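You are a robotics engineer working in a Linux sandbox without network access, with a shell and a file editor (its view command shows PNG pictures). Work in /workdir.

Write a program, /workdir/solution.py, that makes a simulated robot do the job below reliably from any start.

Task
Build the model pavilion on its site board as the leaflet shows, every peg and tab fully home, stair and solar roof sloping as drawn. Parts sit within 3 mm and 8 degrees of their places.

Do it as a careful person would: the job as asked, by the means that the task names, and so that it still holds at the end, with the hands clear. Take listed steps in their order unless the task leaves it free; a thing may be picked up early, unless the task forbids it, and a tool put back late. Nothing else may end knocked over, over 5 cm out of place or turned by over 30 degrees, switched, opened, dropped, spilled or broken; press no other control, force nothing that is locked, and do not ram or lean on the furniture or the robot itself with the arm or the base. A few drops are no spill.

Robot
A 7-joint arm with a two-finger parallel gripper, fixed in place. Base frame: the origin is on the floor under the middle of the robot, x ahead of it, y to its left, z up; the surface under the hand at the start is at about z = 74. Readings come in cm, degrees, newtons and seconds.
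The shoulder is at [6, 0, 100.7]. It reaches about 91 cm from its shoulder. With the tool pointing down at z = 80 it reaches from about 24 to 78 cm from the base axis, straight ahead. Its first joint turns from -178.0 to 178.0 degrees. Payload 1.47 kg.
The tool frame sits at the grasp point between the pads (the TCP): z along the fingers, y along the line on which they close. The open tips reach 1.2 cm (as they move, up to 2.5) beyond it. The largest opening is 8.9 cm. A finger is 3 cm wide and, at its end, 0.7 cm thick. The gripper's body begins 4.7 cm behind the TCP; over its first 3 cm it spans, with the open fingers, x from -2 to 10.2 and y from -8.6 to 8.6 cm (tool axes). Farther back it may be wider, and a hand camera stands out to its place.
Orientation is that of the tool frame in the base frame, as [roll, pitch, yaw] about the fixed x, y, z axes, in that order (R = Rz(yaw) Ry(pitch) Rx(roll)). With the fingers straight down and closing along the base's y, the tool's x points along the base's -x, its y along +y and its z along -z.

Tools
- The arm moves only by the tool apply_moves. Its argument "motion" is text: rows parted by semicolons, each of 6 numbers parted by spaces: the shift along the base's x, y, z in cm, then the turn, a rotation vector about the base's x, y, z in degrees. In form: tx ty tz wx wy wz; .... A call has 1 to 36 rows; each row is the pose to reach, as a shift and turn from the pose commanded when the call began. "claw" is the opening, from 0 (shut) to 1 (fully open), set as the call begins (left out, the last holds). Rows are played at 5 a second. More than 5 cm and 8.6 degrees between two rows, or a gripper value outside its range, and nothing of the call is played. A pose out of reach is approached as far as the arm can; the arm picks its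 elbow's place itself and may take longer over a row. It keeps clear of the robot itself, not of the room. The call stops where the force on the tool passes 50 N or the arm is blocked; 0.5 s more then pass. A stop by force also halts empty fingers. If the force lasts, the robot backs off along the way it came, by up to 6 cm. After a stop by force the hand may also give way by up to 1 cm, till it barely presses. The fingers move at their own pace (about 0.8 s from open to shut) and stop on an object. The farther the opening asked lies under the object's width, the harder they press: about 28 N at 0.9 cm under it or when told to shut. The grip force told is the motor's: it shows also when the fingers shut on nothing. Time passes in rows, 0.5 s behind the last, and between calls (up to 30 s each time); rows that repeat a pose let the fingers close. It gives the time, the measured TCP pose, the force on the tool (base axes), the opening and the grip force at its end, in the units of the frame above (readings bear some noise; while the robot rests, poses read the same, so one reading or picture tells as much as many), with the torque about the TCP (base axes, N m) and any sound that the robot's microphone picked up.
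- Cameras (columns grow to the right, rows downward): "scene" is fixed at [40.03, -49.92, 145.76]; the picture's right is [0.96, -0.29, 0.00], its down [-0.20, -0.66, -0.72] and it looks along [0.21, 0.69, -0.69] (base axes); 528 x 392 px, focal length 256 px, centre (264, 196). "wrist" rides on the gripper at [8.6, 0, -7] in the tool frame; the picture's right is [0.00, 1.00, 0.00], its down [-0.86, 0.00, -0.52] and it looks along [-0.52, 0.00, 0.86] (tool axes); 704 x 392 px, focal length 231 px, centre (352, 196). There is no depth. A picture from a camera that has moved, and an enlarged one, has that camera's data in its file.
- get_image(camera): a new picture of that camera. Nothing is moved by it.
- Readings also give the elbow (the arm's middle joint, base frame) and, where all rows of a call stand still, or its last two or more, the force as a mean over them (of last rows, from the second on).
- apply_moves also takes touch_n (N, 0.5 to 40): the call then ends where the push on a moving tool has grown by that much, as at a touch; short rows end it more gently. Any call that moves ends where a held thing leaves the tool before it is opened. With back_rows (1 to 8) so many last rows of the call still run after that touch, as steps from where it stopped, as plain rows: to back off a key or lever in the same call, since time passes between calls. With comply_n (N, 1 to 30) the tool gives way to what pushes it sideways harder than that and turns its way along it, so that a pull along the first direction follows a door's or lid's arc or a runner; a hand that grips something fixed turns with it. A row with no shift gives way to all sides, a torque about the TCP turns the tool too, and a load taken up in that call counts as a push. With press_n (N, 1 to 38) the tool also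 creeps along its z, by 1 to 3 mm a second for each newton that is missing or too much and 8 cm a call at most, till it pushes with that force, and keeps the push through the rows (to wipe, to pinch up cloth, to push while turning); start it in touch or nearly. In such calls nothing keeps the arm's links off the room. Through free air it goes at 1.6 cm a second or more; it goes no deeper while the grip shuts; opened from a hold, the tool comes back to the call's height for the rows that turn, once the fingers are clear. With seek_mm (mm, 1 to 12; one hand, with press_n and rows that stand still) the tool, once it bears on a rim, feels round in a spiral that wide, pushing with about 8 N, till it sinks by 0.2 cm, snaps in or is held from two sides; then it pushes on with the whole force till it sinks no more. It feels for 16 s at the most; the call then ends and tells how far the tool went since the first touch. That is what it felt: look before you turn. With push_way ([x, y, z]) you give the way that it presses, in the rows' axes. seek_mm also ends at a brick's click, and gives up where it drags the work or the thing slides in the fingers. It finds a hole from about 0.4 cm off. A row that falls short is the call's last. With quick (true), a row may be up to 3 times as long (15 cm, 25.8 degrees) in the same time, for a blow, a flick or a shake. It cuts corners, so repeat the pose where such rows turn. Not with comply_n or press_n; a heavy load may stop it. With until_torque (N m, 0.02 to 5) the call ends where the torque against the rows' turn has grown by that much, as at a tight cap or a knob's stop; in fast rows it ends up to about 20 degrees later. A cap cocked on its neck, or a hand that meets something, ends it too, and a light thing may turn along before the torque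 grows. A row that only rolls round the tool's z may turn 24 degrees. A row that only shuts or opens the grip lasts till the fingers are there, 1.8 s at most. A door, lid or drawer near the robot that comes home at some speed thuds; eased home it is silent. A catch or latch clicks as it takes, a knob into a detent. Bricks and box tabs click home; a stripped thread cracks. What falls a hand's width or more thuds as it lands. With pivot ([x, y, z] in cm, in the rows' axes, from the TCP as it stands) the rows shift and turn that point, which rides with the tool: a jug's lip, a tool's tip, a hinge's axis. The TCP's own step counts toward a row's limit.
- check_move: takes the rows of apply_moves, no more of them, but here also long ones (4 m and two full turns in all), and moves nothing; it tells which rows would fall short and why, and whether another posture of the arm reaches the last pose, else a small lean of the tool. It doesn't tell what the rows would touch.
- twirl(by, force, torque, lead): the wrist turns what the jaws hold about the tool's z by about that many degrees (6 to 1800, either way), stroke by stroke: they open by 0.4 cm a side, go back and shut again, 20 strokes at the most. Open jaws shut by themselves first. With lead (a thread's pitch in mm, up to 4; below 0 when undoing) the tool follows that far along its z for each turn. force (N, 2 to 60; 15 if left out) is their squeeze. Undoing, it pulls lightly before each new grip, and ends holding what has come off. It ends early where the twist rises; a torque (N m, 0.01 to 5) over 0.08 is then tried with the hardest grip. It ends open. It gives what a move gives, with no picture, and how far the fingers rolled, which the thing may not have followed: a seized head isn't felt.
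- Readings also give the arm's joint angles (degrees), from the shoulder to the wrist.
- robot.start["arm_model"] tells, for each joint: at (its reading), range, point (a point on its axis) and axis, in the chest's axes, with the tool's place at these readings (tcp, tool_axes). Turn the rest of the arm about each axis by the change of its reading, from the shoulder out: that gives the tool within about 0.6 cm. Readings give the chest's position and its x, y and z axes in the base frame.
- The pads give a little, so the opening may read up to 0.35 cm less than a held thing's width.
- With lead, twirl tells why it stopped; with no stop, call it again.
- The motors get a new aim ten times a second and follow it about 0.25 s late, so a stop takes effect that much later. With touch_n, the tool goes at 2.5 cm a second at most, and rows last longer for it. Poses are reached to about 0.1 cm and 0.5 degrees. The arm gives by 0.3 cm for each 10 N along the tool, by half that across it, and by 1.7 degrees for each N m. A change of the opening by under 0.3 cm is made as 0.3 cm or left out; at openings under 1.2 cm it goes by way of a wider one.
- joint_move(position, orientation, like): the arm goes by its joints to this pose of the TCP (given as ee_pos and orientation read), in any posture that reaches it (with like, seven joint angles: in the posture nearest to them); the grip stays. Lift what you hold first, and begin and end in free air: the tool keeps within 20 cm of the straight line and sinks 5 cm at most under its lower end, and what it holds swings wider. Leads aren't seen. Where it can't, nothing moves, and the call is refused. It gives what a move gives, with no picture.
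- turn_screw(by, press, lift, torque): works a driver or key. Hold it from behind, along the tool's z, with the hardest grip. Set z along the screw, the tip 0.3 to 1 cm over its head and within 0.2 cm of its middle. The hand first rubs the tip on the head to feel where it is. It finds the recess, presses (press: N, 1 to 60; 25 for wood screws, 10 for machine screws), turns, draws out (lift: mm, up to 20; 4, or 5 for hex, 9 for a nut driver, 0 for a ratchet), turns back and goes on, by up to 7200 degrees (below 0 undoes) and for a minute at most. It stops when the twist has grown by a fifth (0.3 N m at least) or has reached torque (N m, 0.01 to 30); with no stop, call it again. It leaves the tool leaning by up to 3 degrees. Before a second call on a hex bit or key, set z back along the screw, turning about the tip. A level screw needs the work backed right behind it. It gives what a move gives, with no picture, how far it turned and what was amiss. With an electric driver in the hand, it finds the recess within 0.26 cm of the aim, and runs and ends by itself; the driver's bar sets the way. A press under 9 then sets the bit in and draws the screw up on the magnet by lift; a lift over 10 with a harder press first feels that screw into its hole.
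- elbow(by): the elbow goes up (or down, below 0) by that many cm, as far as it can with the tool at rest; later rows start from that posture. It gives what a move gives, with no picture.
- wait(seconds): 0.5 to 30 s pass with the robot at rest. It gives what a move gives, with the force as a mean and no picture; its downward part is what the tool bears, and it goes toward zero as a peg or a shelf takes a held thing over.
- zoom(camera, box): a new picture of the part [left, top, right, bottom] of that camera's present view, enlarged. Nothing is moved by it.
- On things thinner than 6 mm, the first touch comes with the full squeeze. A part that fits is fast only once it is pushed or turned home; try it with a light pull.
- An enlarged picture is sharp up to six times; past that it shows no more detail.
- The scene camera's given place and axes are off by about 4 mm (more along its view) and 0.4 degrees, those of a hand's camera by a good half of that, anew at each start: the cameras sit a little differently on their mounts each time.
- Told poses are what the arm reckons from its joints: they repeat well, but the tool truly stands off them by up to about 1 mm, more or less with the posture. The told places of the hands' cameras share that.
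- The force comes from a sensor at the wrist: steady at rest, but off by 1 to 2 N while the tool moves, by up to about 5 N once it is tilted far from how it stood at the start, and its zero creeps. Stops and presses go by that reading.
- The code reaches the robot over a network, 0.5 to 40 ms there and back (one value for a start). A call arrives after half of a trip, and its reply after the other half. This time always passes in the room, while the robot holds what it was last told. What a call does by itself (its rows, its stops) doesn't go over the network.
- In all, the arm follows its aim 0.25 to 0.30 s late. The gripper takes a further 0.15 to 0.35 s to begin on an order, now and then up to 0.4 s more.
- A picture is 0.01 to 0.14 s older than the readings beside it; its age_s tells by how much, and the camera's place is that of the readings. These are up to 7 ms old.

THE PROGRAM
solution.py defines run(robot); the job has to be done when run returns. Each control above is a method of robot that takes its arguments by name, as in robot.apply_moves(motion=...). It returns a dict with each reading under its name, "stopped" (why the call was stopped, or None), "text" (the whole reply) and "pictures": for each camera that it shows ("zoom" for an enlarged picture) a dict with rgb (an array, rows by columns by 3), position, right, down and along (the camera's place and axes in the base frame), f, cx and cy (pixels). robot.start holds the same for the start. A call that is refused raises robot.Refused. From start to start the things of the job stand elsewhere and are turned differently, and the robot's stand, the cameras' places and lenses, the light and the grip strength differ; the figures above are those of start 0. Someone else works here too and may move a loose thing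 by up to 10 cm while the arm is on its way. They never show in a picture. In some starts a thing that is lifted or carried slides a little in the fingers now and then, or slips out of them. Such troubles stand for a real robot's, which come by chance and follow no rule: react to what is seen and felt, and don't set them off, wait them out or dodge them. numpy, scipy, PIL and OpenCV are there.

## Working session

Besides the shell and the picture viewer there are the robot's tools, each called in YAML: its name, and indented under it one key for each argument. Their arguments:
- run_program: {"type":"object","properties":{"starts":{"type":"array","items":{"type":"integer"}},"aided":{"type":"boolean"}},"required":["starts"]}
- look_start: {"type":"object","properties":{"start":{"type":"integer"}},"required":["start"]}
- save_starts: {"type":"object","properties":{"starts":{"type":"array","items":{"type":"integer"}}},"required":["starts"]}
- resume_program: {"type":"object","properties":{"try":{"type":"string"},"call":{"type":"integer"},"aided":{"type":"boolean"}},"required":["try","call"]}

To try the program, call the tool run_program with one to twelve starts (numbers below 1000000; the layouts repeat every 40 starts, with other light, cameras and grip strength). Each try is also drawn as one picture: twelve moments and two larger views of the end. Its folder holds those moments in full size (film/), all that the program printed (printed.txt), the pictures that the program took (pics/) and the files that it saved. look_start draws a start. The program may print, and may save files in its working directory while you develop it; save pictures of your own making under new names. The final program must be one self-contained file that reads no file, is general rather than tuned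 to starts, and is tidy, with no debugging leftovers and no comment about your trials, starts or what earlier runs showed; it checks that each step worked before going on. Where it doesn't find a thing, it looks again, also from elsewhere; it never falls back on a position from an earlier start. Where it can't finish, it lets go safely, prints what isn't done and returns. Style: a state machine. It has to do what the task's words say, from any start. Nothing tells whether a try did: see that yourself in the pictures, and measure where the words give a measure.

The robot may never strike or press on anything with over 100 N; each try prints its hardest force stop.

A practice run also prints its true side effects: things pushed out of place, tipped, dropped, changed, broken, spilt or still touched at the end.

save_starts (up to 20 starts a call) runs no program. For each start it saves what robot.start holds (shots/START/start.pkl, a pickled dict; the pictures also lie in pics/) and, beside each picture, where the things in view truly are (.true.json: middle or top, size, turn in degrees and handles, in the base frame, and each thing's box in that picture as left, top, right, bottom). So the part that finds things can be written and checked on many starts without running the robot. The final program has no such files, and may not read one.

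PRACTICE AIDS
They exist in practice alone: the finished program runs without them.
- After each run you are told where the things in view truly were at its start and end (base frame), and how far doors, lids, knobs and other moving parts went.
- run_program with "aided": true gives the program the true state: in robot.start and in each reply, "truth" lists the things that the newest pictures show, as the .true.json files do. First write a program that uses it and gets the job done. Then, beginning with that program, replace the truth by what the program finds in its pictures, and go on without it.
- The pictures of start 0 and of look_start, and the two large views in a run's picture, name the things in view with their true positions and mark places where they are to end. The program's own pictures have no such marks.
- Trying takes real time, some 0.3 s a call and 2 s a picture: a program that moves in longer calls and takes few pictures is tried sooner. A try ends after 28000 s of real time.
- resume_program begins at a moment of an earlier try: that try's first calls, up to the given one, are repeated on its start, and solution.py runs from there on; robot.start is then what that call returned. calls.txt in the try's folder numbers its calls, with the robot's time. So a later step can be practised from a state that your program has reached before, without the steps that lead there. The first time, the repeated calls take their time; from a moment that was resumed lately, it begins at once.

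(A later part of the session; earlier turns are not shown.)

```bash
cd /workdir; sed -n 420,480p src/h_build.py; cat src/c_arm.py
```

```text
        holds = [(risk, planner.hold(hand.kind, T, grasp)) for risk, T in rests]
        holds = [(risk + hold.cost, hold) for risk, hold in holds if hold]
        self.seating = False
        if not holds or self.spent('set aside', 6):
            return self.let_down
        self.put = min(holds, key=lambda h: h[0])[1]
        return self.carry

    def lay_down(self):
        self.arm.line(self.tool_for(0.6), 0.3, rest=1)
        self.arm.line(self.tool_for(-0.5), 0.1, touch_n=3)
        return self.release

    def release(self):
        self.part = self.hand.load
        self.hand.let_go(self.put.grasp.width + self.put.play)
        self.arm.line(withdrawn(self.arm.aim, 5), 1.0, rest=1)
        return self.check

    def check(self):
        """Looks whether the part stands where it was left; choose then counts it as built if that is its seat."""
        scene, part = self.scene, self.part
        pictures = self.hand.look(part)
        if self.seating and scene.track(pictures, part) and apart(part.kind, part.T, scene.seat(self.step))[0] < 1:
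            part.T = scene.seat(self.step)
        part = scene.finder(pictures).likeliest(fit(part, pictures, scene.things(), STILL), 3.0)
        scene.loose.append(part)
        if part.support > CLEAR and (scene.is_home(part, self.step) or not self.seating) and self.trouble is None:
            return self.choose
        self.trouble = part.middle if self.trouble is None else self.trouble
        return self.search

    # ------------------------------------------------------------ states: the end
    def inspect(self):
        """Looks the whole model over once more."""
        scene = self.scene
        scene.update(self.hand.look_round(apply(scene.board.T, (2, -2, 8)), 26, SIDES, 3))
        if scene.tally() is None or self.spent('inspect', 2):
            return self.finish
        self.trouble = scene.board.middle
        return self.search

    def finish(self):
        self.arm.rise(max(TABLE_Z + 30 - self.arm.T[2, 3], 0), ROW_SHIFT)
        left = [kind.name for step, (kind, _, _) in enumerate(LEAFLET_STEPS) if step not in self.scene.built]
        if left:
            print(f'Not done, as {self.failure or "the last look shows"}: {", ".join(left)}')
        return None


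def run(robot):
    Builder(robot).run()

# ---------------------------------------------------------------- the arm
WIDEST = 8.88
ROW_SHIFT, ROW_TURN, ROWS = 4.0, 7.5, 36
DOWN = np.diag([-1.0, 1.0, -1.0])


def tip_of(opening):
    """How far the finger tips stand beyond the grasp point."""
    return float(np.interp(opening, (0, 1.28, 2.68, 4.4, 6.68, 8.88), (2.45, 2.53, 2.5, 2.4, 1.95, 1.2)))


@lru_cache(4096)
def hand_blocks(narrow, wide=None):
    """Boxes in the tool's frame that hold the hand at all openings between the two; the pads come first."""
    wide = narrow if wide is None else wide
    inner, outer, far, near = narrow / 2, wide / 2, tip_of(narrow), tip_of(wide)
    finger = [(1.55, inner, outer + 0.7, near - 4, far), (0.9, inner + 0.7, outer + 1.35, near - 4, far - 0.8),
              (1.5, inner + 0.3, outer + 1.9, near - 5.8, far - 3.9),
              (0.7, inner + 1.5, max(outer + 4.3, 5.1), near - 9, far - 5)]
    blocks = [((-x, min(side * y0, side * y1), z0), (x, max(side * y0, side * y1), z1))
              for x, y0, y1, z0, z1 in finger for side in (1, -1)]
    blocks += [((-2.7, -5.2, -9), (2.7, 5.2, -4.6)), ((-3.9, -5.3, -19), (3.9, 5.3, -9)),
               ((7.3, -1.4, -9.8), (10.8, 1.4, -6.3)), ((3.5, -0.6, -12.5), (7.5, 0.6, -8.5)),
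               ((-5.7, -2.5, -11.9), (-3, 2.5, -7.7))]
    return np.array(blocks, float)


def between(T0, T1, shift=ROW_SHIFT, degrees=ROW_TURN):
    """Poses on the straight way from T0 to T1 in steps no longer than these."""
    d = offset(T1, T0)
    n = int(np.ceil(max(np.linalg.norm(d[:3]) / shift, np.degrees(np.linalg.norm(d[3:])) / degrees, 1e-6)))
    return [nudged(T0, d * (i + 1) / n) for i in range(n)]


class Chain:
    """The arm's joints. Postures are solved with the elbow up and the wrist bent down, clear of its dead point."""

    def __init__(self, start):
        model, chest = start['arm_model'], np.array(start['chest position'])
        self.zero = np.array(model['at'])
        self.limits = np.array(model['range']) + [3, -3]
        self.limits[5, 0] = 10
        self.points = np.array(model['point']) + chest
        self.axes = np.array([unit(a) for a in model['axis']])
        self.tool = pose(model['tcp'] + chest, np.array(model['tool_axes']).T)
        self.shoulder = self.points[0]

    def forward(self, q):
        """The tool's pose, and a point and the direction of each joint's axis."""
        R, t, points, axes = np.eye(3), np.zeros(3), [], []
        for point, axis, angle in zip(self.points, self.axes, np.radians(q - self.zero)):
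            points.append(R @ point + t)
            axes.append(R @ axis)
            R = R @ cv2.Rodrigues(axis * angle)[0]
            t = points[-1] - R @ point
        return pose(t, R) @ self.tool, np.array(points), np.array(axes)

    def bearing(self, p):
        return np.degrees(np.arctan2(p[1] - self.shoulder[1], p[0] - self.shoulder[0]))

    def solve(self, T, near=None, limited=True):
        """Joint angles that reach T, or None. limited: whether the last joint has to keep off its ends."""
        if near is None:
            bearing = self.bearing(apply(T, (0, 0, -15)))
            near = np.array([bearing, 10, 0, 110, 0, 70, 0.0])
            relative = self.forward(near)[0][:3, :3].T @ T[:3, :3]
            near[6] = yaw_of(relative)
        q = np.array(near, float)
        q[2] = 0
        for _ in range(40):
            now, points, axes = self.forward(q)
            error = offset(T, now) * [1, 1, 1, 20, 20, 20]
            if np.linalg.norm(error) < 0.03:
                q[6] = wrap(q[6])
                return None if limited and abs(q[6]) > self.limits[6, 1] - 4 else q
            J = np.vstack([np.cross(axes, now[:3, 3] - points).T, 20 * axes.T]) * [1, 1, 0, 1, 1, 1, 1]
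            step = np.degrees(J.T @ np.linalg.solve(J @ J.T + 0.5 * np.eye(6), error))
            q += step * min(1, 20 / np.abs(step).max())
            q[:6] = np.clip(q[:6], self.limits[:6, 0], self.limits[:6, 1])
        return None


class Slipped(Exception):
    """The part has left its place between the pads."""


class Arm:
    """The robot's controls, with poses as matrices.

    Rows count from the commanded pose, which the arm reaches only to the nearest step of about a millimetre.
    So that pose is tracked as the aim, and the readings only correct it by and by.
    """

    def __init__(self, robot):
        self.robot = robot
        self.chain = Chain(robot.start)
        self.reading = robot.start
        self.aim = self.T
        self.held = 0.0     # the width of what the fingers should hold

    @property
    def T(self):
        R = Rotation.from_euler('xyz', self.reading['orientation'], degrees=True).as_matrix()
        return pose(self.reading['ee_pos'], R)

    @property
    def q(self):
        return np.array(self.reading['joint angles'], float)

    @property
    def opening(self):
        return float(self.reading['width'])

    def note(self, reading, aim=None):
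        """Takes in a reply; aim: the pose that the call commanded, if it is known."""
        self.reading = reading
        d = np.full(6, np.inf) if aim is None or reading['stopped'] else offset(self.T, aim)
        self.aim = nudged(aim, 0.2 * d) if np.linalg.norm(d[:3]) < 0.25 and np.linalg.norm(d[3:]) < 0.02 else self.T
        if self.held and abs(self.opening - self.held) > 0.35:
            raise Slipped
        return reading['stopped']

    def rows(self, poses):
        shifts = [offset(T, self.aim) for T in poses]
        return '; '.join(' '.join(f'{v:.4f}' for v in np.r_[d[:3], np.degrees(d[3:])]) for d in shifts)

    def follow(self, poses, opening=None, **options):
        """Plays the poses as rows and returns why the arm stopped early, or None."""
        if opening is not None:
            options['claw'] = float(np.clip(opening / WIDEST, 0, 1))
        while poses:
            turned = np.cumsum([np.linalg.norm(offset(b, a)[3:]) for a, b in zip([self.aim] + poses, poses)])
            n = min(ROWS, int((turned < 2.9).sum()))
            if self.note(self.robot.apply_moves(motion=self.rows(poses[:n]), **options), poses[n - 1]):
                return self.reading['stopped']
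            if n < len(poses) and not self.at(poses[n - 1]):
                return 'out of reach'
            poses = poses[n:]
        return None

    def line(self, T, step=ROW_SHIFT, rest=0, **options):
        return self.follow(between(self.aim, T, step) + [T] * rest, **options)

    def rise(self, by, step=1.0):
        return self.line(shifted(self.aim, by * Z), step, rest=1)

    def grip(self, opening):
        return self.follow([self.aim], opening)

    def at(self, T):
        d = offset(self.T, T)
        return np.linalg.norm(d[:3]) < 0.6 and np.linalg.norm(d[3:]) < 0.05

    def raise_elbow(self):
        q = self.chain.solve(self.T, limited=False)
        sunk = 0 if q is None else self.chain.forward(q)[1][3, 2] - self.reading['elbow'][2]
        if sunk > 3:
            self.note(self.robot.elbow(by=float(sunk)), self.aim)

    def swing(self, T, q):
        """Goes by the joints to T in the posture q; False if the robot refuses."""
        angles = Rotation.from_matrix(T[:3, :3]).as_euler('xyz', degrees=True)
        try:
            self.note(self.robot.joint_move(position=T[:3, 3].tolist(), orientation=angles.tolist(), like=q.tolist()))
        except self.robot.Refused:
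            return False
        return True
```

```bash
cd /workdir; cat src/g_scene.py; cat exp/dbg.py; cat sm.sh lg.sh cl.sh
```

```text
# ---------------------------------------------------------------- what is known of the table
TABLE_Z = 74.0
FLAT = np.array([0.25, 0.25, 0.15, 0.4, 0.4, 1.0])      # spread for the board, the racks and the slabs
BUILT = np.array([0.1, 0.1, 0.1, 0.4, 0.4, 0.7])        # and for a part that is home
SEARCH_ORDER = (FLOOR, ROOF, END_WALL, SCREEN, WALL, DOME, STAIRS, ROUND_TREE, POINTED_TREE, SOLAR, CORE, LANTERN, COLUMN)


def calibrated(board, pictures):
    """The camera's pose on its mount that makes these pictures agree on the board, and the board's pose."""
    fits = [(p, fit(board, [p], [], FLAT * 2)) for p in pictures]
    seen = [(p.told, inv(p.T) @ fitted.T) for p, fitted in fits if fitted.support > 0.45 and fitted.edges > 300]

    def errors(x):
        mount, T = nudged(np.eye(4), x[:6]), nudged(board.T, x[6:])
        rows = [x[:6] / np.repeat([0.25, 0.005], 3), T[2, :2] / 0.001]
        for told, local in seen:
            rows.append(offset(told @ mount @ local, T) / np.repeat([0.002 * np.linalg.norm(local[:3, 3]), 0.003], 3))
        return np.concatenate(rows)

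    x = least_squares(errors, np.zeros(12), loss='soft_l1').x
    return nudged(np.eye(4), x[:6]), nudged(board.T, x[6:])


def loaded(kind, places):
    """A rack or the board with parts at these places on it, as one kind."""
    solids = [(s.colour, s.points) for s in kind.shape.solids]
    solids += [(s.colour, apply(T, s.points)) for part, T in places for s in part.shape.solids]
    return Kind(kind.name, Shape(solids, kind.shape.marks, 0.4), kind.colour)


class Scene:
    """The table and the things on it. built holds the parts that are home, by their step in the leaflet."""

    def __init__(self):
        self.table = self.board = self.leaflet = None
        self.racks, self.loose, self.built, self.phantoms = [], [], {}, []

    @property
    def parts(self):
        return self.loose + list(self.built.values())

    def things(self, *but):
        return [t for t in [self.board, self.leaflet] + self.racks + self.parts if t is not None and t not in but]

    def room(self, *but):
        return Room(self.table.z, self.things(*but))

    def finder(self, pictures, *but):
        return Finder(pictures, self.table, self.things(*but), self.phantoms)

    def forget(self, thing):
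        self.racks, self.loose = ([t for t in group if t is not thing] for group in (self.racks, self.loose))
        self.built = {step: t for step, t in self.built.items() if t is not thing}

    def reject(self, thing):
        self.forget(thing)
        self.phantoms.append(thing)

    def doubles(self, thing, *but):
        """Whether one of its kind is known in the same place."""
        return any(t.kind is thing.kind and np.linalg.norm(t.middle - thing.middle) < 0.5 for t in self.things(*but))

    def lacking(self):
        """The kinds of which some part isn't known."""
        return set(Counter(kind for kind, _, _ in LEAFLET_STEPS) - Counter(t.kind for t in self.parts))

    # ------------------------------------------------------------ the model
    def host(self, step):
        """The thing that the step's part sits on."""
        return next((t for t in self.built.values() if t.kind is LEAFLET_STEPS[step][1]), self.board)

    def seat(self, step):
        return self.board.T @ LEAFLET_STEPS[step][2]

    def is_home(self, thing, step):
        seat, points = self.seat(step), thing.kind.shape.points
        shift, turned = apart(thing.kind, thing.T, seat)
        proud = (apply(aligned(thing.kind, thing.T, seat), points) - apply(seat, points))[:, 2].max()
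        return thing.kind is LEAFLET_STEPS[step][0] and shift < 0.4 and turned < 6 and proud < 0.28

    def tally(self):
        """Counts the loose parts that are home as built; returns the first step that is still to do, or None."""
        for step in range(len(LEAFLET_STEPS)):
            for thing in self.loose:
                if step not in self.built and self.is_home(thing, step):
                    self.forget(thing)
                    self.built[step] = Thing(thing.kind, self.seat(step))
        return next((step for step in range(len(LEAFLET_STEPS)) if step not in self.built), None)

    def exposed(self):
        """The steps whose parts no slab has locked in, or may lie on unknown."""
        if self.lacking() & set(SLABS):
            return ()
        return range(max([s for s, t in self.built.items() if t.kind in SLABS], default=0), len(LEAFLET_STEPS))

    def removable(self):
        """The built parts that could be drawn out again as they stand."""
        hosts = [self.host(step) for step in self.built]
        return [t for step, t in self.built.items() if step in self.exposed() and t not in hosts]

    def move_board(self, T):
        self.board.T = T
        for step, thing in self.built.items():
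            thing.T = self.seat(step)

    def on_board(self, thing):
        low, high = BOARD.shape.blocks[1, :, :2]
        local = apply(inv(self.board.T), thing.middle)[:2]
        return (local > low).all() and (local < high).all()

    def free_spot(self, shoulder, part):
        """A place on the bare table with room for the hand all round, within easy reach and near the part."""
        others = self.things(part)
        grid = np.array([shoulder[:2] + r * turn(Z, a)[:2, 0] for r in range(30, 68, 3) for a in range(-120, 121, 4)])
        points = np.insert(grid, 2, 0, axis=1)
        room = np.array([self.table.inside(p) + 3 for p in grid])
        for thing in others:
            outline = cv2.convexHull(apply(thing.T, thing.kind.shape.points)[:, :2].astype(np.float32))
            room = np.minimum(room, [-cv2.pointPolygonTest(outline, (x, y), True) for x, y in grid.tolist()])
        reach = np.linalg.norm(grid - shoulder[:2], axis=1)
        away = np.linalg.norm((points - part.middle)[:, :2], axis=1)
        return grid[np.argmax(np.minimum(room, 15) - 0.12 * np.abs(reach - 48) - 0.03 * away)]

    # ------------------------------------------------------------ taking in pictures
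    def find_racks(self, pictures):
        for kind, places in RACKED.items():
            places = [(part, level(x, y, 0)) for part, x, y in places if part in self.lacking()]
            if all(rack.kind is not kind for rack in self.racks):
                rack, merit = self.finder(pictures).find(loaded(kind, places))
                if merit > LIKELY:
                    self.racks.append(Thing(kind, rack.T))
                    for part, T in places:
                        self.loose += [Thing(part, rack.T @ T)] * (part in self.lacking())

    def find_parts(self, pictures, kinds=SEARCH_ORDER):
        """Looks for those parts of these kinds that aren't known: at the seat that is next, then anywhere."""
        step = self.tally()
        due = None if step is None else Thing(LEAFLET_STEPS[step][0], self.seat(step))
        if due and due.kind in kinds and due.kind in self.lacking():
            there = self.verify(due, pictures)
            self.loose += [there] if there and there.support > 0.75 else []
        for kind in kinds:
            while kind in self.lacking():
                finder = self.finder(pictures)
                if kind in SLABS and due and kind is due.kind:      # it may lie on the pegs that are to carry it
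                    finder.flats.append(Thing(kind, shifted(due.T, (PEG - SLAB) * Z)))
                thing, merit = finder.find(kind)
                if merit <= LIKELY:
                    break
                self.loose.append(thing)

    @staticmethod
    def in_view(thing, picture, others):
        """Whether the picture shows most of the thing, or a good piece of a flat one."""
        outline = thing.kind.shape.outline(apply(inv(thing.T), picture.eye))
        share = len(Trace(thing, picture, others, 0).points) / len(outline)
        return share > (0.15 if thing.kind in FLAT_KINDS else 0.55)

    def verify(self, thing, pictures, *held):
        """The thing measured anew, None if it is gone, or a copy without edges if the pictures don't show its place."""
        others = self.things(thing) + list(held)
        pictures = [p for p in pictures if p.scale(thing.middle) > 7]
        if not any(self.in_view(thing, p, others) for p in pictures):
            return Thing(thing.kind, thing.T)
        pictures = [p for p in pictures if p.shows(apply(thing.T, thing.kind.shape.cloud)).any()]
        finder, spread = Finder(pictures, self.table, others), FLAT if thing.kind in FLAT_KINDS else STILL
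        near = fit(thing, pictures, others, spread)
        if near.support < 0.75:
            far = fit(thing, pictures, others, 3.5 * spread)
            if far.support > near.support + 0.1 and (far.support > 0.8 or finder.merit(far) > LIKELY):
                return far
        return near if near.support > CLEAR or finder.merit(near) > LIKELY else None

    def track(self, pictures, *held):
        """Measures the board anew where the pictures show it; False if it isn't where it was."""
        self.move_board(level(*self.board.T[:2, 3], self.table.z + BOARD_TOP, yaw_of(self.board.T)))
        board = self.verify(self.board, pictures, *held)
        if board is not None:
            self.move_board(board.T)
        return board is not None

    def seat_in(self, pictures, step, *held):
        """The step's seat as these pictures show it, or None if the board or its host isn't where it was."""
        host = self.host(step)
        if not self.track(pictures, *held):
            return None
        seen = host if host is self.board else fit(host, pictures, self.things() + list(held), BUILT)
        if seen.edges > 250 and seen.support < 0.5:
            return None
        agrees = seen.edges > 150 and seen.support > 0.7 and apart(host.kind, seen.T, host.T)[0] < 0.25
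        return (seen.T @ inv(host.T) if agrees else np.eye(4)) @ self.seat(step)

    def review_built(self, pictures):
        """Takes the built parts that the pictures show out of place for loose; forgets and returns those that seem gone."""
        gone = []
        for step in sorted(self.built, reverse=True):
            thing = self.built[step]
            seen = self.verify(thing, pictures) if step in self.exposed() else Thing(thing.kind, thing.T)
            if seen and seen.edges:
                seen = self.finder(pictures, thing).likeliest(seen, 6.0)
            if seen and not self.is_home(seen, step):
                self.forget(thing)
                self.loose.append(seen)
            elif not seen and (thing.kind not in SLABS or fit(thing, pictures, self.things(), FLAT).support < 0.3):
                self.forget(thing)
                gone.append(thing)
        return gone

    def review(self, pictures):
        """Measures anew the racks and loose parts that the pictures show; forgets and returns those that seem gone."""
        gone = []
        for thing in self.racks + self.loose:
            seen = self.verify(thing, pictures)
            if seen is None or self.doubles(seen, thing):
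                self.forget(thing)
                gone.append(thing)
            elif thing.support < seen.support or apart(thing.kind, thing.T, seen.T)[0] > 0.4:
                thing.T, thing.support = seen.T, seen.support
        return gone

    def find_board(self, pictures):
        """Follows the board, with what is built on it, also to a new place; tells whether it is known."""
        if self.track(pictures):
            return True
        places = [(t.kind, inv(self.board.T) @ t.T) for t in self.built.values()]
        board, merit = self.finder(pictures, self.board, *self.built.values()).find(loaded(BOARD, places))
        if merit > LIKELY:
            self.move_board(board.T)
        return merit > LIKELY and self.track(pictures)

    def update(self, pictures):
        """Brings all that is known in line with the pictures; tells whether everything is accounted for."""
        self.find_parts(pictures, SLABS)
        tracked = self.find_board(pictures)
        gone = self.review(pictures) + (self.review_built(pictures) if tracked else [])
        self.find_racks(pictures)
        self.find_parts(pictures)
        for thing in gone:      # it may only be hidden by a part that has been found since
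            seen = thing.kind in self.lacking() and self.verify(thing, pictures)
            if seen and not self.doubles(seen):
                self.loose.append(seen)
        return tracked and not self.lacking()


# ======== development wrapper (not part of the final program)
import pickle,time,traceback,sys,base64
np.set_printoptions(suppress=True,precision=2,linewidth=200)
KN={k:n for n,k in list(globals().items()) if isinstance(k,Kind) and n.isupper()}
LOG=open('log.txt','w'); T0=time.time()
def log(*a): print(*a,file=LOG,flush=True)
class Spy:
    def __init__(s,r): s._r=r; s.start=r.start; s.Refused=r.Refused; s.n=0; s.t=0; s.drop=None
    def __getattr__(s,name):
        def call(**k):
            if name=='apply_moves' and s.drop and k['motion'].count(';')>3:
                rows=k['motion'].split(';'); n=max(1,int(len(rows)*s.drop.pop(0))); s.drop=None
                r=s._r.apply_moves(motion=';'.join(rows[:n])); s._r.apply_moves(motion='0 0 0 0 0 0',claw=min(1,(r['width']+1)/8.88))
                r=s._r.apply_moves(motion='0 0 0 0 0 0',claw=0); s.n+=3; r['stopped']='made drop'; log('  !! made drop',r['ee_pos']); return r
            try: r=getattr(s._r,name)(**k); s.n+=1
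            except s.Refused as e: log('  !! refused',name,str(e)[:150]); raise
            if r.get('stopped') and 'as much as was asked' not in r['stopped']: log('  !! stop',f'#{s.n}',r['stopped'][:70],r['ee_pos'])
            if 'out of reach' in r.get('text',''): log('  !! short',f'#{s.n}',r['text'].split('arm can:')[-1][:90].strip(),r['joint angles'])
            if 'ee_pos' in r:
                s.t=r['t']
                m=k.get('motion',''); kk={a:b for a,b in k.items() if a not in('motion','like','position','orientation')}
                log(f"   #{s.n} {name} n={m.count(';')+1} last=[{' '.join('%.2f'%float(v) for v in m.split(';')[-1].split())}] {kk} -> p={r['ee_pos']} o={r['orientation']} F={r['contact_force']} w={r['width']} g={r['grip_force']} el={r['elbow'][2]} q={[round(a) for a in r['joint angles']]}", ('STOP '+str(r['stopped'])) if r['stopped'] else '', *[l for l in r['text'].split('\n') if 'sound' in l.lower() or 'heard' in l.lower() or 'short' in l.lower()])
            return r
        return call
SPY=None; SHEET=[]
def crop(p,t,things,size=260):
    c=p.project(t.middle); h=(t.kind.shape.radius*1.15+0.5)*p.scale(t.middle); k=size/2/h
    M=np.array([[k,0,size/2-k*c[0]+0.5*k-0.5],[0,k,size/2-k*c[1]+0.5*k-0.5]])
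    im=cv2.warpAffine(np.clip(p.rgb,0,255).astype(np.uint8)[...,::-1].copy(),M,(size,size),flags=cv2.INTER_LINEAR)
    for u,v in (Trace(t,p,things,0.1).uv-c)*k+size/2:
        if 0<=u<size and 0<=v<size: im[int(v),int(u)]=(255,0,255)
    return im
_fit=fit
def fit(thing,pictures,others,spread,frame=None):
    r=_fit(thing,pictures,others,spread,frame)
    who=sys._getframe(1).f_code.co_name
    if who=='<listcomp>': who=sys._getframe(2).f_code.co_name
    if who not in('refined','likeliest','calibrated','verify','review','review_built'):
        d=offset(r.T,thing.T)
        if frame is not None: d=np.r_[frame[:3,:3].T@(apply(r.T@inv(thing.T),frame[:3,3])-frame[:3,3]),frame[:3,:3].T@d[3:]]
        log(f"  fit[{who}] #{SPY.n} {thing.kind.name}: d={d[:3]} r={np.degrees(d[3:])} sup={r.support:.2f} n={r.edges:.0f} at {r.T[:3,3]} tilt {tilt_of(r.T):.1f}")
        im=crop(pictures[0 if thing.kind.shape.radius>7 else -1],r,[o for o in others if o is not thing])
        cv2.putText(im,f'{SPY.n} {who} {r.support:.2f}',(2,12),0,0.42,(0,255,255),1); SHEET.append(im)
        FITS.append((SPY.n,who,KN.get(thing.kind),thing.T,r.T,spread,frame,[(KN[o.kind],o.T) for o in others if o is not thing],[(p.T,p.tool,p.opening,p.f,p.centre) for p in pictures]))
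    return r
FITS=[]
_find=Finder.find
def find(s,kind,*a,**k):
    t0=time.time(); t,m=_find(s,kind,*a,**k)
    log(f"  find {kind.name}: {m:.2f}",*(() if t is None else (t.middle,f'yaw {yaw_of(t.T):.0f} tilt {tilt_of(t.T):.0f} sup {t.support:.2f}')),f'{time.time()-t0:.1f}s'); return t,m
Finder.find=find
_lik=Finder.likeliest
def likeliest(s,t,m):
    r=_lik(s,t,m)
    if r is not t: log(f"  !! flipped[{sys._getframe(1).f_code.co_name}] #{SPY.n} {t.kind.name} tilt {tilt_of(t.T):.0f}>{tilt_of(r.T):.0f} lead {evidence(r,t,s.pictures,s.known)-evidence(t,r,s.pictures,s.known):.1f}")
    return r
Finder.likeliest=likeliest
_ver=Scene.verify
def verify(s,t,pictures,*a):
    r=_ver(s,t,pictures,*a); who=sys._getframe(1).f_code.co_name
    if r is None: log(f"  !! gone[{who}] #{SPY.n} {t.kind.name} {t.middle}")
    elif r.edges and (r.support<0.75 or apart(t.kind,t.T,r.T)[0]>0.25): log(f"  verify[{who}] #{SPY.n} {t.kind.name} sup {r.support:.2f} off",np.array(apart(t.kind,t.T,r.T)))
    return r
Scene.verify=verify
class Pk(pickle.Pickler):
    def persistent_id(s,o):
        if isinstance(o,Kind): return KN[o]
        if isinstance(o,type) and o.__name__ in('Thing','Scene','Table','Hold','Grasp','Chain'): return o.__name__
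class Un(pickle.Unpickler):
    def persistent_load(s,n): return globals()[n]
import io
def dump(b):
    d={k:v for k,v in vars(b).items() if k not in('hand','arm','views','barred')}
    d['hand_']={k:v for k,v in vars(b.hand).items() if k not in('robot','arm')}; d['held_']=b.arm.held
    f=io.BytesIO(); Pk(f).dump(d); return f.getvalue()
DROPS={}; DROPP=0; SEED=0; SCEN=None; CAP=(4500,1300)
def run(robot):
    global SPY
    SPY=Spy(robot); snaps={}; events=[]
    if RESUME:
        n,name,blob=RESUME; b=Builder.__new__(Builder); vars(b).update(Un(io.BytesIO(base64.b64decode(blob))).load()); SPY.n=n
        b.hand=Hand.__new__(Hand); vars(b.hand).update(b.hand_); b.hand.robot=SPY; b.barred=[]; b.tries=Counter(); b.stuck=Counter()
        b.views=[]; b.arm=b.hand.arm=Arm.__new__(Arm); b.arm.robot=SPY; b.arm.chain=b.chain; b.arm.held=b.held_
        b.arm.reading=robot.start if 'ee_pos' in robot.start else SPY.wait(seconds=0.5); b.arm.aim=b.arm.T; state=getattr(b,name)
    else:
        b=Builder(SPY); state=b.survey
    rng=np.random.default_rng([SEED,int(abs(robot.start.get('ee_pos',[0])[0])*100),int(robot.start['pictures']['wrist']['rgb'].sum()) if 'wrist' in robot.start.get('pictures',{}) else 0])
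    drops={k:[rng.uniform(0.1,1.1)] for k in range(20) if rng.random()<DROPP}
    script=SCEN and SCEN(b); top,T1=-1,time.time()
    drops.update({k:list(v) for k,v in DROPS.items()})
    try:
        while state is not None:
            if SCEN and state==b.choose:
                state=next(script,None)
                if state is None: break
            was=state.__name__
            if (b.step or 0)>top: top,T1=b.step,time.time()
            if time.time()-T0>CAP[0] or time.time()-T1>CAP[1]: print('CAPPED at step',b.step); break
            if was=='approach' and b.step>=STOP: break
            log(f"[{was}] step {b.step} call {SPY.n} t={SPY.t:.0f} real={time.time()-T0:.0f}")
            snaps[len(snaps)]=(SPY.n,was,b.step,dump(b))
            if was in('recover','back_off','set_aside','search','lay_down','drag'): events.append(f'{b.step}:{was[:4]}')
            SPY.drop=drops.get(b.step) if was=='carry' and b.seating else None
            n0=SPY.n; state=b.do(state)
            if was=='insert' and b.hand.H is not None:
                P=b.hand.load.T; d=offset(P,aligned(b.part.kind,b.scene.seat(b.step),P)); log('  == seated',b.part.kind.name,d[:3],np.degrees(d[3:]),'in tool',b.arm.T[:3,:3].T@d[:3],'calls',SPY.n-n0,'->',state and state.__name__)
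                if SPY.n-n0>8: events.append(f'{b.step}:hops{(SPY.n-n0)//3}')
            if was=='calibrate': log('  mount',b.hand.mount[:3,3],np.degrees(rotvec(b.hand.mount[:3,:3])),'board',b.scene.board.T[:3,3],yaw_of(b.scene.board.T))
            if was=='choose' and state==b.approach:
                log('  grasp',b.part.kind.name,'G',b.take.grasp.G[:3,3],'z',b.take.grasp.G[:3,2],'w %.1f'%b.take.grasp.width,'costs %.2f %.2f %.2f'%(b.take.grasp.cost,b.take.cost,b.put.cost),'play',b.take.play,b.put.play,'lean %.0f>%.0f'%tuple(angle_between(h.tool[:3,2],-Z) for h in (b.take,b.put)),'seat' if b.seating else f'rest {b.put.T[:3,3]} {-b.put.T[2,:3]}')
    except Exception:
        log(traceback.format_exc()); print(traceback.format_exc()[-600:])
    print('built',len(b.scene.built),'real %.0f s'%(time.time()-T0),*events)
    pickle.dump(dict(snaps=snaps,fits=FITS),open('dbg.pkl','wb'))
    for i in range(0,len(SHEET),35):
        S=SHEET[i:i+35]; S+=[S[0]*0]*(-len(S)%7)
        cv2.imwrite(f'sheet{i//35}.jpg',np.vstack([np.hstack(S[j:j+7]) for j in range(0,len(S),7)]))
#!/bin/bash
# sm.sh run step-from step-to [width]: the log of some steps, without calls and good fits
awk -v a=$2 -v b=$3 '/^\[/{s=$3} s>=a&&s<=b' runs/$1*/log.txt | grep -v '^   #' | grep -v '^\[\(approach\|pick\|carry\|align\|release\|check\|insert\)' | grep -v 'fit\[.*sup=\(0.[89]\|1.0\)' | grep -v 'verify\[.*sup 0.[789].*off \[0.[01]' | grep -v 'gone\[find_parts' | sed 's/  */ /g; s/\[ /[/g; s/ \]/]/g; s/stopped in row//; s/; the commanded pose is//' | cut -c1-${4:-165}
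#!/bin/bash
# lg.sh run from-call to-call [width]: the log between two calls, without the calls
awk -v a=${2:-0} -v b=${3:-99999} '/^   #/{n=substr($1,2)+0} /^\[/{n=$5+0} n>=a&&n<=b' runs/$1*/log.txt | grep -v '^   #' | grep -v '^\[\(approach\|pick\|carry\|align\|release\|check\|insert\)' | sed 's/  */ /g; s/\[ /[/g; s/ \]/]/g' | cut -c1-${4:-150}
#!/bin/bash
# cl.sh run from-call to-call: the calls
awk -v a=$2 -v b=$3 '/^   #/{n=substr($1,2)+0; if(n>=a&&n<=b)print}' runs/$1*/log.txt | sed 's/  */ /g; s/apply_moves//; s/the force on the tool changed.*/touch/; s/stopped in //' | cut -c1-230
```

```bash
cd /workdir; cat src/a_geo.py src/b_kit.py
```

```text
# ---------------------------------------------------------------- poses
X, Y, Z = np.eye(3)


def unit(v):
    return np.asarray(v, float) / max(np.linalg.norm(v), 1e-12)


def turn(axis, degrees):
    return Rotation.from_rotvec(unit(axis) * np.radians(degrees)).as_matrix()


def pose(p=(0, 0, 0), R=None):
    T = np.eye(4)
    T[:3, 3] = p
    if R is not None:
        T[:3, :3] = R
    return T


def level(x, y, z, yaw=0.0):
    return pose((x, y, z), turn(Z, yaw))


def inv(T):
    return pose(-T[:3, :3].T @ T[:3, 3], T[:3, :3].T)


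def apply(T, points):
    return np.asarray(points, float) @ T[:3, :3].T + T[:3, 3]


def shifted(T, by):
    return pose(T[:3, 3] + by, T[:3, :3])


def half_turn(point, axis):
    return pose(point, turn(axis, 180)) @ inv(pose(point))


def rotvec(R):
    return Rotation.from_matrix(R).as_rotvec()


def nudged(T, d):
    """T shifted by d[:3] and turned about its own origin by d[3:] (radians), in the outer axes."""
    return pose(T[:3, 3] + d[:3], Rotation.from_rotvec(d[3:]).as_matrix() @ T[:3, :3])


def offset(T, T0):
    """The nudge that takes T0 to T."""
    return np.r_[T[:3, 3] - T0[:3, 3], rotvec(T[:3, :3] @ T0[:3, :3].T)]


def swung(a, b):
    """The least turn that takes the direction a to b."""
    axis = np.cross(a, b)
    return turn(axis if np.linalg.norm(axis) > 1e-9 else X, angle_between(a, b))


def angle_between(a, b):
    return np.degrees(np.arctan2(np.linalg.norm(np.cross(a, b)), np.dot(a, b)))


def yaw_of(T):
    return np.degrees(np.arctan2(T[1, 0] - T[0, 1], T[0, 0] + T[1, 1]))


def tilt_of(T):
    return np.degrees(np.arccos(np.clip(T[2, 2], -1, 1)))


def wrap(degrees, period=360.0):
    return (degrees + period / 2) % period - period / 2


# ---------------------------------------------------------------- shapes
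def box(x, y, z):
    """Corners of a box; each argument is a width about zero or a (from, to) pair."""
    spans = [(-s / 2, s / 2) if np.isscalar(s) else s for s in (x, y, z)]
    return np.array(list(itertools.product(*spans)), float)


def bevelled(x, y, z, bevel):
    corners = box(x, y, z)
    inward = np.sign(corners.mean(0) - corners) * bevel
    return np.vstack([corners + inward * (1 - axis) for axis in np.eye(3)])


def circle(r, z, x=0.0, y=0.0, n=32):
    a = np.arange(n) * 2 * np.pi / n
    r = r * (1 + np.pi ** 2 / (3 * n * n))
    return np.c_[x + r * np.cos(a), y + r * np.sin(a), np.full(n, float(z))]


def lathe(profile, x=0.0, y=0.0):
    return np.vstack([circle(r, z, x, y) for r, z in profile])


def rectangle(w, h, z, x=0.0, y=0.0):
    return np.array([[-w, -h, 0], [w, -h, 0], [w, h, 0], [-w, h, 0]]) / 2 + [x, y, z]


def upright_patch(w, z0, z1, y):
    return np.array([[-w / 2, y, z0], [w / 2, y, z0], [w / 2, y, z1], [-w / 2, y, z1]])


def along_edge(a, b, spacing):
    n = max(1, int(np.linalg.norm(b - a) / spacing))
    return a + np.outer((np.arange(n) + 0.5) / n, b - a)


class Solid:
    """A convex body of one colour."""

    def __init__(self, colour, points):
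        self.hull = ConvexHull(points)
        self.colour = colour
        self.points = self.hull.points[self.hull.vertices]
        self.planes = np.unique(self.hull.equations.round(5), axis=0)
        wedges = self.hull.points[self.hull.simplices] - self.points[0]
        self.centre = self.points[0] + np.average(wedges.sum(1) / 4, 0, np.abs(np.linalg.det(wedges)))

    def edges(self):
        """Both ends and both face normals of each edge."""
        normals = self.hull.equations[:, :3]
        for face, neighbours in enumerate(self.hull.neighbors):
            for corner, other in enumerate(neighbours):
                if other > face and normals[face] @ normals[other] < 0.99999:
                    a, b = self.hull.points[np.delete(self.hull.simplices[face], corner)]
                    yield a, b, normals[face], normals[other]

    def depth(self, points):
        return -(points @ self.planes[:, :3].T + self.planes[:, 3]).max(1)

    def hides(self, points, eye, grow):
        """Which of the points the body, grown by that much, hides from the eye."""
        start = points @ self.planes[:, :3].T + self.planes[:, 3] - grow
        rate = (eye - points) @ self.planes[:, :3].T
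        cross = -start / np.where(np.abs(rate) < 1e-9, 1e-9, rate)
        enter = np.where(rate <= -1e-9, cross, 0).max(1)
        leave = np.where(rate > -1e-9, cross, 1).min(1)
        return np.maximum(enter, 0) < np.minimum(leave, 1)


class Shape:
    """Convex solids with marks on them: (colour, outline, normal) of holes and painted patches."""

    def __init__(self, solids, marks=(), spacing=0.15):
        self.solids = [Solid(colour, points) for colour, points in solids]
        self.marks = list(marks)
        self.points = np.vstack([s.points for s in self.solids])
        self.middle = (self.points.min(0) + self.points.max(0)) / 2
        self.radius = np.linalg.norm(self.points - self.middle, axis=1).max()
        self.centre = np.average([s.centre for s in self.solids], 0, [s.hull.volume for s in self.solids])
        self.blocks = np.array([(s.points.min(0), s.points.max(0)) for s in self.solids])
        self.palette = list(dict.fromkeys([s.colour for s in self.solids] + [m[0] for m in self.marks]))
        self.marks_on = {s: [m for m in self.marks if s is max(self.solids, key=lambda o: o.depth(m[1]).mean())]
                         for s in self.solids}
        self.spacing = spacing

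    @cached_property
    def samples(self):
        """Points along all edges; the rows hold the point, its edge as a vector and the two face normals."""
        rows = []
        for solid in self.solids:
            own = np.array([(p, b - a, n1, n2) for a, b, n1, n2 in solid.edges() for p in along_edge(a, b, self.spacing)])
            for other in self.solids:
                if other is not solid:
                    own = own[other.depth(own[:, 0]) < -0.005]
            rows += list(own)
        for _, outline, normal in self.marks:
            for a, b in zip(outline, np.roll(outline, -1, 0)):
                rows += [(p, b - a, normal, normal) for p in along_edge(a, b, min(self.spacing, 0.2))]
        return np.array(rows)

    @cached_property
    def cloud(self):
        """The corners and a thinned set of points along the edges."""
        points = np.vstack([self.points, self.samples[:, 0]])
        return points[np.unique((points / 0.3).round(), axis=0, return_index=True)[1]]

    def depth(self, points):
        return np.max([solid.depth(points) for solid in self.solids], 0)

    def hides(self, points, eye, grow):
        rays = (points - eye) / np.linalg.norm(points - eye, axis=1)[:, None]
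        near = np.linalg.norm(np.cross(rays, self.middle - eye), axis=1) < self.radius + 0.1
        hidden = np.zeros(len(points), bool)
        for solid in self.solids if near.any() else ():
            hidden[near] |= solid.hides(points[near], eye, grow)
        return hidden

    def outline(self, eye):
        """The samples that show as edges from the eye: silhouettes, sharp creases and marks."""
        s = self.samples
        view = eye - s[:, 0]
        view /= np.linalg.norm(view, axis=1)[:, None]
        facing = np.einsum('ni,nki->nk', view, s[:, 2:])
        bend = (s[:, 2] * s[:, 3]).sum(1)
        sharp = (bend < 0.75) | (bend > 0.999999)
        s = s[(facing[:, 0] * facing[:, 1] < 0) | (sharp & (facing.min(1) > 0.12))]
        return s[~self.hides(s[:, 0], eye, -0.01)]

    def footings(self):
        """For each face of the hull: the way that points down when the shape lies on it, and its tipping angle."""
        for plane in np.unique(ConvexHull(self.points).equations.round(4), axis=0):
            face = self.points[np.abs(self.points @ plane[:3] + plane[3]) < 0.004]
            across = np.linalg.svd(plane[None, :3])[2][1:]
            flat = cv2.convexHull(((face - self.centre) @ across.T).astype(np.float32))
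            margin = cv2.pointPolygonTest(flat, (0.0, 0.0), True)
            yield unit(plane[:3]), np.degrees(np.arctan2(margin, -(self.centre @ plane[:3] + plane[3])))

# ---------------------------------------------------------------- the kit
PEG = 0.55      # length of pegs and tabs
LEAD = 0.12     # their chamfer
STOREY = 4.4
SLAB = 0.6
RACK_TOP = 1.0
BOARD_TOP = 1.8
COLUMNS = [(x, y) for y in (4.0, -4.0) for x in (-6.4, 6.4)]
WALLS = [(1.8, 4.0), (-1.8, -4.0)]
TREES = [(13.5, -7.0), (-6.0, -8.5), (5.0, -8.5)]
STAIR = (8.95, 1.2)
DOME_X, SOLAR_X, RING_TOP, DOME_TOP = -2.0, 3.5, 1.8, 2.45


def peg(r=0.35, z=0.0, way=-1, length=PEG):
    return lathe([(r, z), (r, z + way * (length - LEAD)), (r - LEAD, z + way * length)])


def tab(w, h, z=0.0, way=-1):
    return np.vstack([rectangle(w, h, z), rectangle(w, h, z + way * (PEG - LEAD)),
                      rectangle(w - 2 * LEAD, h - 2 * LEAD, z + way * PEG)])


def hole(x, y, z=0.0):
    return 'hole', circle(0.39, z, x, y, 14), Z


def slot(w, h, x, y, z=0.0):
    return 'hole', rectangle(w + 0.09, h + 0.09, z, x, y), Z


def doors(z):
    return [('dark', upright_patch(1.24, z + 0.1, z + 2.86, side * 1.32), side * Y) for side in (1, -1)]


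def solar_shape():
    slope = 0.8 / 3.6
    wedge = box(2.4, 3.6, (0, 1))
    wedge[:, 2] *= 1.3 + slope * wedge[:, 1]
    cells = [rectangle(2.12, 0.98, 1.335, 0, y) for y in (-1.09, 0, 1.09)]
    marks = [('blue', cell + np.outer(slope * cell[:, 1], Z), unit([0, -slope, 1])) for cell in cells]
    return Shape([('white', wedge), ('white', tab(1.0, 2.0))], marks, 0.1)


def end_wall_shape():
    window = circle(1.1, 0, n=24)[:, [2, 0, 1]] + [0, 0, STOREY / 2]
    solids = [box(0.6, 5.6, (0, STOREY)), tab(0.6, 2.8), tab(0.6, 2.8, STOREY, 1)]
    return Shape([('yellow', s) for s in solids], [('hole', window + side * 0.3 * X, side * X) for side in (1, -1)], 0.1)


def board_shape():
    paving = [(-10.19, -6.19), (0.3, -6.19), (0.3, -10.69), (2.7, -10.69), (2.7, -6.19), (10.19, -6.19),
              (10.19, 6.19), (-10.19, 6.19)]
    marks = [('cream', np.c_[paving, np.zeros(8)], Z), slot(1.6, 1.6, 0, 0), slot(1.0, 2.8, *STAIR)]
    marks += [hole(*p) for p in COLUMNS + TREES] + [slot(2.8, 0.6, *p) for p in WALLS]
    return Shape([('green', box((-10.49, 15.49), (-10.69, 7.69), (-0.6, 0))),
                  ('brown', box((-10.9, 15.9), (-11.1, 8.1), (-BOARD_TOP, -0.6)))], marks, 0.4)


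def floor_shape():
    marks = [hole(*p, SLAB) for p in COLUMNS] + doors(SLAB)
    marks += [slot(0.6, 2.8, x, 0, SLAB) for x in (6.4, -6.4)] + [slot(4.0, 0.6, 0, y, SLAB) for y in (4, -4)]
    return Shape([('white', box(15.6, 10.4, (0, SLAB))), ('grey', bevelled(2.6, 2.6, (0.5, 4.98), 0.08))], marks, 0.25)


def roof_shape():
    ring = lathe([(2.3, SLAB), (2.3, RING_TOP - 0.06), (2.24, RING_TOP)], DOME_X)
    marks = [('grey', circle(1.74, RING_TOP, DOME_X), Z), slot(1.0, 2.0, SOLAR_X, 0, SLAB)]
    marks += [slot(0.6, 2.8, x, 0, SLAB) for x in (6.4, -6.4)]
    return Shape([('grey', box(15.6, 10.4, (0, SLAB))), ('white', ring)], marks, 0.25)


def rack_shape(marks):
    return Shape([('dark', box(21, 16, (-RACK_TOP, 0)))], marks, 0.4)


def tree_shape(crown):
    return Shape([('green', lathe(crown)), ('brown', lathe([(0.6, 0), (0.6, crown[0][1])])), ('brown', peg())],
                 spacing=0.1)


@dataclass(eq=False)
class Kind:
    """A kind of thing. Its frame is that of the finished model, at the face that it sits on.

    turns: how many turns about z leave it the same (0: round); flips: whether it is the same upside down.
    grips: an axis, a box whose two faces across that axis suit the pads, and how much less that grip is liked.
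    mimics: poses in its own frame in which its outline is nearly the same.
    """
    name: str
    shape: Shape
    colour: str
    turns: int = 1
    grips: tuple = ()
    flips: bool = False
    mimics: tuple = ()

    @cached_property
    def symmetries(self):
        """The poses in its own frame that leave it the same; for a round thing, one in every 15 degrees."""
        n = self.turns or 24
        turns = [level(0, 0, 0, 360 * i / n) for i in range(n)]
        return np.array(turns + [T @ half_turn(Z * STOREY / 2, X) for T in turns if self.flips])

    @cached_property
    def lookalikes(self):
        """The poses in its own frame in which it may be mistaken: its mimics, and those that leave its main body the same."""
        (low, high), poses = self.shape.blocks[0], [np.eye(4)]
        if self.turns and self.shape.solids[0].hull.volume > 0.5 * sum(s.hull.volume for s in self.shape.solids):
            for R in Rotation.create_group('O').as_matrix():
                T = pose((low + high) / 2, R) @ pose(-(low + high) / 2)
                if np.allclose(np.abs(R @ (high - low)), high - low, 0.15) and all(apart(self, T, P)[1] > 10 for P in poses):
                    poses.append(T)
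        return poses[1:] + list(self.mimics)

    @cached_property
    def rests(self):
        """The unlike ways in which it can lie on a flat top, upright first: the rotation and the tipping angle."""
        found = []
        for down, tipping in sorted(self.shape.footings(), key=lambda f: (f[0][2] > -0.999, -f[1])):
            if not self.turns:
                down = np.array([np.hypot(*down[:2]), 0, down[2]])
            alike = [S[:3, :3] @ down for S in self.symmetries]
            if tipping > 3 and all(angle_between(a, known) > 12 for a in alike for known, _ in found):
                found.append((down, tipping))
        return [(swung(down, -Z), tipping) for down, tipping in found]

    def resting(self, R, x, y, ground):
        """Its pose when it rests on the ground with that rotation and its middle over x, y."""
        middle = R @ self.shape.middle
        return pose((x - middle[0], y - middle[1], ground - (self.shape.points @ R[2]).min()), R)

    def settled(self, down):
        """The way in its own frame that points down in the end if it is let go on the ground with that way down."""
        arms = self.shape.points - self.shape.centre
        for _ in range(150):
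            arm = arms[np.argmax(arms @ down)]
            down = unit(down - 0.015 * unit(arm - (arm @ down) * down))
        return down

    def tipped(self, R, toward):
        """The rest R tipped toward another rotation, well short of where it would no longer fall back."""
        down, other = -R[2], max((-toward[2] @ S[:3, :3] for S in self.symmetries), key=lambda way: -R[2] @ way)
        axis, angles = rotvec(swung(down, other)), range(0, int(angle_between(down, other)), 2)
        safe = itertools.takewhile(lambda a: angle_between(self.settled(turn(axis, a) @ down), down) < 15, angles)
        return R @ turn(axis, -0.82 * max(safe, default=0))


def aligned(kind, T, to):
    """Of the poses that are the same as T for this kind, the one nearest to the other pose."""
    T = max(T @ kind.symmetries, key=lambda P: np.trace(P[:3, :3].T @ to[:3, :3]))
    return T if kind.turns else pose(T[:3, 3], swung(to[:3, 2], T[:3, 2]) @ to[:3, :3])


def apart(kind, T, other):
    """How far two poses of a kind differ: its middle in cm and its turn in degrees."""
    T = aligned(kind, T, other)
    return (np.linalg.norm(apply(T, kind.shape.middle) - apply(other, kind.shape.middle)),
            np.degrees(np.linalg.norm(offset(T, other)[3:])))


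CORE = Kind('lift core', Shape([('grey', bevelled(2.6, 2.6, (0, 4.38), 0.08)), ('grey', tab(1.6, 1.6))], doors(0), 0.1),
            'grey', 2, [(0, box(2.6, 2.4, (0.2, 4.3)), 0), (1, box(2.4, 2.6, (0.2, 4.3)), 0), (2, box(1.3, 1.3, (-PEG, 4.38)), 1)])
WALL = Kind('orange wall', Shape([('orange', bevelled(4.81, 0.6, (0, 4.37), 0.05)), ('orange', tab(2.8, 0.6))], (), 0.1),
            'orange', 2, [(1, box(4.6, 0.6, (0.1, 4.3)), 0.8), (0, box(4.8, 0.5, (0.1, 4.3)), 0),
                          (2, box(2.5, 0.4, (-PEG, 4.37)), 1)])
COLUMN = Kind('column', Shape([('pale', lathe([(0.6, 0), (0.6, STOREY)])), ('white', peg()),
                               ('white', peg(z=STOREY, way=1))], spacing=0.1),
              'white', 0, [(1, box(0, 1.2, (0, STOREY)), 0), (2, box(0.3, 0.3, (-PEG, STOREY + PEG)), 1)], True)
FLOOR = Kind('upper floor', floor_shape(), 'white', 2, [(0, box(2.6, 2.4, (1, 4.9)), 0), (1, box(2.4, 2.6, (1, 4.9)), 0)])
END_WALL = Kind('yellow end wall', end_wall_shape(), 'yellow', 2,
                [(0, box(0.6, 5.4, (0, STOREY)), 0.8), (1, box(0.6, 5.6, (0, STOREY)), 0),
                 (2, box(0.4, 2.5, (-PEG, STOREY + PEG)), 1)], True)
SCREEN = Kind('window screen', Shape([('teal', box(9.0, 0.6, (0, 4.32))), ('teal', tab(4.0, 0.6))], (), 0.12), 'teal', 2,
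              [(1, box(8.8, 0.6, (0.2, 4.3)), 0), (2, box(3.7, 0.6, (-PEG, 4.32)), 0.4)]
              + [(2, box(end, 0.6, (0, 4.32)), 0.4) for end in ((3.6, 4.5), (-4.5, -3.6))])
ROOF = Kind('roof', roof_shape(), 'grey', 1, [(0, box(4.6, 0, (SLAB, RING_TOP)) + DOME_X * X, 0),
                                              (1, box(0, 4.6, (SLAB, RING_TOP)) + DOME_X * X, 0.4)])
SOLAR = Kind('solar roof', solar_shape(), 'blue', 1, [(0, box(2.4, 3.4, (0, 1.2)), 0), (1, box(2.2, 3.6, (0, 0.9)), 0.2)])
DOME = Kind('dome', Shape([('blue', lathe([(2.3, 0), (2.3, 0.85), (2.06, 1.43), (1.48, 2.12), (0.39, DOME_TOP)])),
                           ('blue', peg(1.7, length=0.64))], [hole(0, 0, DOME_TOP + 0.01)]),
            'blue', 0, [(1, box(0, 4.6, (0, 0.85)), 0)])
LANTERN = Kind('lantern', Shape([('gold', lathe([(0.65, 0), (0.65, 1.2)])), ('gold', lathe([(0.75, 1.2), (0.1, 1.9)])),
                                 ('gold', peg())], spacing=0.06), 'gold', 0, [(1, box(0, 1.5, (0.3, 1.3)), 0)])
TREADS = [box(1.78, (-2.8 + 0.7 * i, 2.8), (0.624 * i, 0.624 * (i + 1))) for i in range(8)]
STAIRS = Kind('stair', Shape([('red', s) for s in TREADS + [tab(1.0, 2.8)]], spacing=0.1), 'red', 1,
              [(1, TREADS[i], 0.15 * abs(i - 5)) for i in (3, 4, 5, 6)] + [(0, box(1.78, (0.7, 2.7), (0.2, 3.7)), 0.2)]
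              + [(2, box(1.0, (0, 0.7), (-PEG, 3.12)), 1), (2, box(1.78, (2.1, 2.8), (0, 4.99)), 1)],
              mimics=[half_turn((0, 2.8, 0), Z - Y), half_turn((0, -0.35, 2.81), (0, -0.624, 0.7))])
ROUND_TREE = Kind('round tree', tree_shape([(1.18, 2.0), (1.48, 2.75), (1.5, 3.68), (1.1, 4.62), (0.05, 5.0)]),
                  'green', 0, [(1, box(0, 3.0, (2.6, 3.7)), 0)])
POINTED_TREE = Kind('pointed tree', tree_shape([(1.2, 1.58), (1.2, 2.52), (0.82, 4.09), (0.1, 6.4)]),
                    'green', 0, [(1, box(0, 2.4, (1.5, 2.6)), 0)])
BOARD = Kind('site board', board_shape(), 'green')
SHEET_UP = turn(X, -27.5) @ Z
LEAFLET = Kind('leaflet', Shape([('paper', np.vstack([box(42, (0, 17), (0, 0.05)), box(42, 0.1, 0.1) + 29.7 * SHEET_UP]))],
                                spacing=1.0), 'paper')
RACK_A = Kind('rack of walls and columns',
              rack_shape([hole(x, 5.2) for x in (-7.6, -2.75, 2.15)] + [hole(x, -5.5) for x in (-7.5, -2.5, 2.5, 7.5)]
                         + [slot(1.6, 1.6, 7.0, 5.1), slot(2.8, 0.6, -6.5, 0), slot(2.8, 0.6, 0.7, 0)]), 'dark')
RACK_B = Kind('rack of screens and end walls',
              rack_shape([slot(1.0, 2.8, 1.5, 3.5), slot(1.0, 2.0, 7.0, 3.5), hole(6.0, -4.5)]
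                         + [slot(0.6, 2.8, x, 3.5) for x in (-7.9, -3.4)] + [slot(4.0, 0.6, -4.5, y) for y in (-2.2, -6.2)]), 'dark')
SLABS = (FLOOR, ROOF)
FLAT_KINDS = (BOARD, RACK_A, RACK_B) + SLABS
RACKED = {RACK_A: [(WALL, -6.5, 0.0), (WALL, 0.7, 0.0)] + [(COLUMN, x, -5.5) for x in (-7.5, -2.5, 2.5, 7.5)],
          RACK_B: [(END_WALL, -7.9, 3.5), (END_WALL, -3.4, 3.5), (SCREEN, -4.5, -2.2), (SCREEN, -4.5, -6.2)]}
FLOOR_Z, ROOF_Z = STOREY, 2 * STOREY + SLAB
LEAFLET_STEPS = (       # each part, what it sits on, and its place in the board's frame
    [(CORE, BOARD, level(0, 0, 0))]
    + [(WALL, BOARD, level(x, y, 0)) for x, y in WALLS]
    + [(COLUMN, BOARD, level(x, y, 0)) for x, y in COLUMNS]
    + [(FLOOR, BOARD, level(0, 0, FLOOR_Z))]
    + [(END_WALL, FLOOR, level(x, 0, FLOOR_Z + SLAB)) for x in (-6.4, 6.4)]
    + [(SCREEN, FLOOR, level(0, y, FLOOR_Z + SLAB)) for y in (4, -4)]
    + [(ROOF, FLOOR, level(0, 0, ROOF_Z)),
       (DOME, ROOF, level(DOME_X, 0, ROOF_Z + RING_TOP)),
       (SOLAR, ROOF, level(SOLAR_X, 0, ROOF_Z + SLAB)),
       (LANTERN, DOME, level(DOME_X, 0, ROOF_Z + RING_TOP + DOME_TOP)),
       (STAIRS, BOARD, level(*STAIR, 0))]
    + [(kind, BOARD, level(x, y, 0)) for kind, (x, y) in zip((POINTED_TREE, ROUND_TREE, ROUND_TREE), TREES)])
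```

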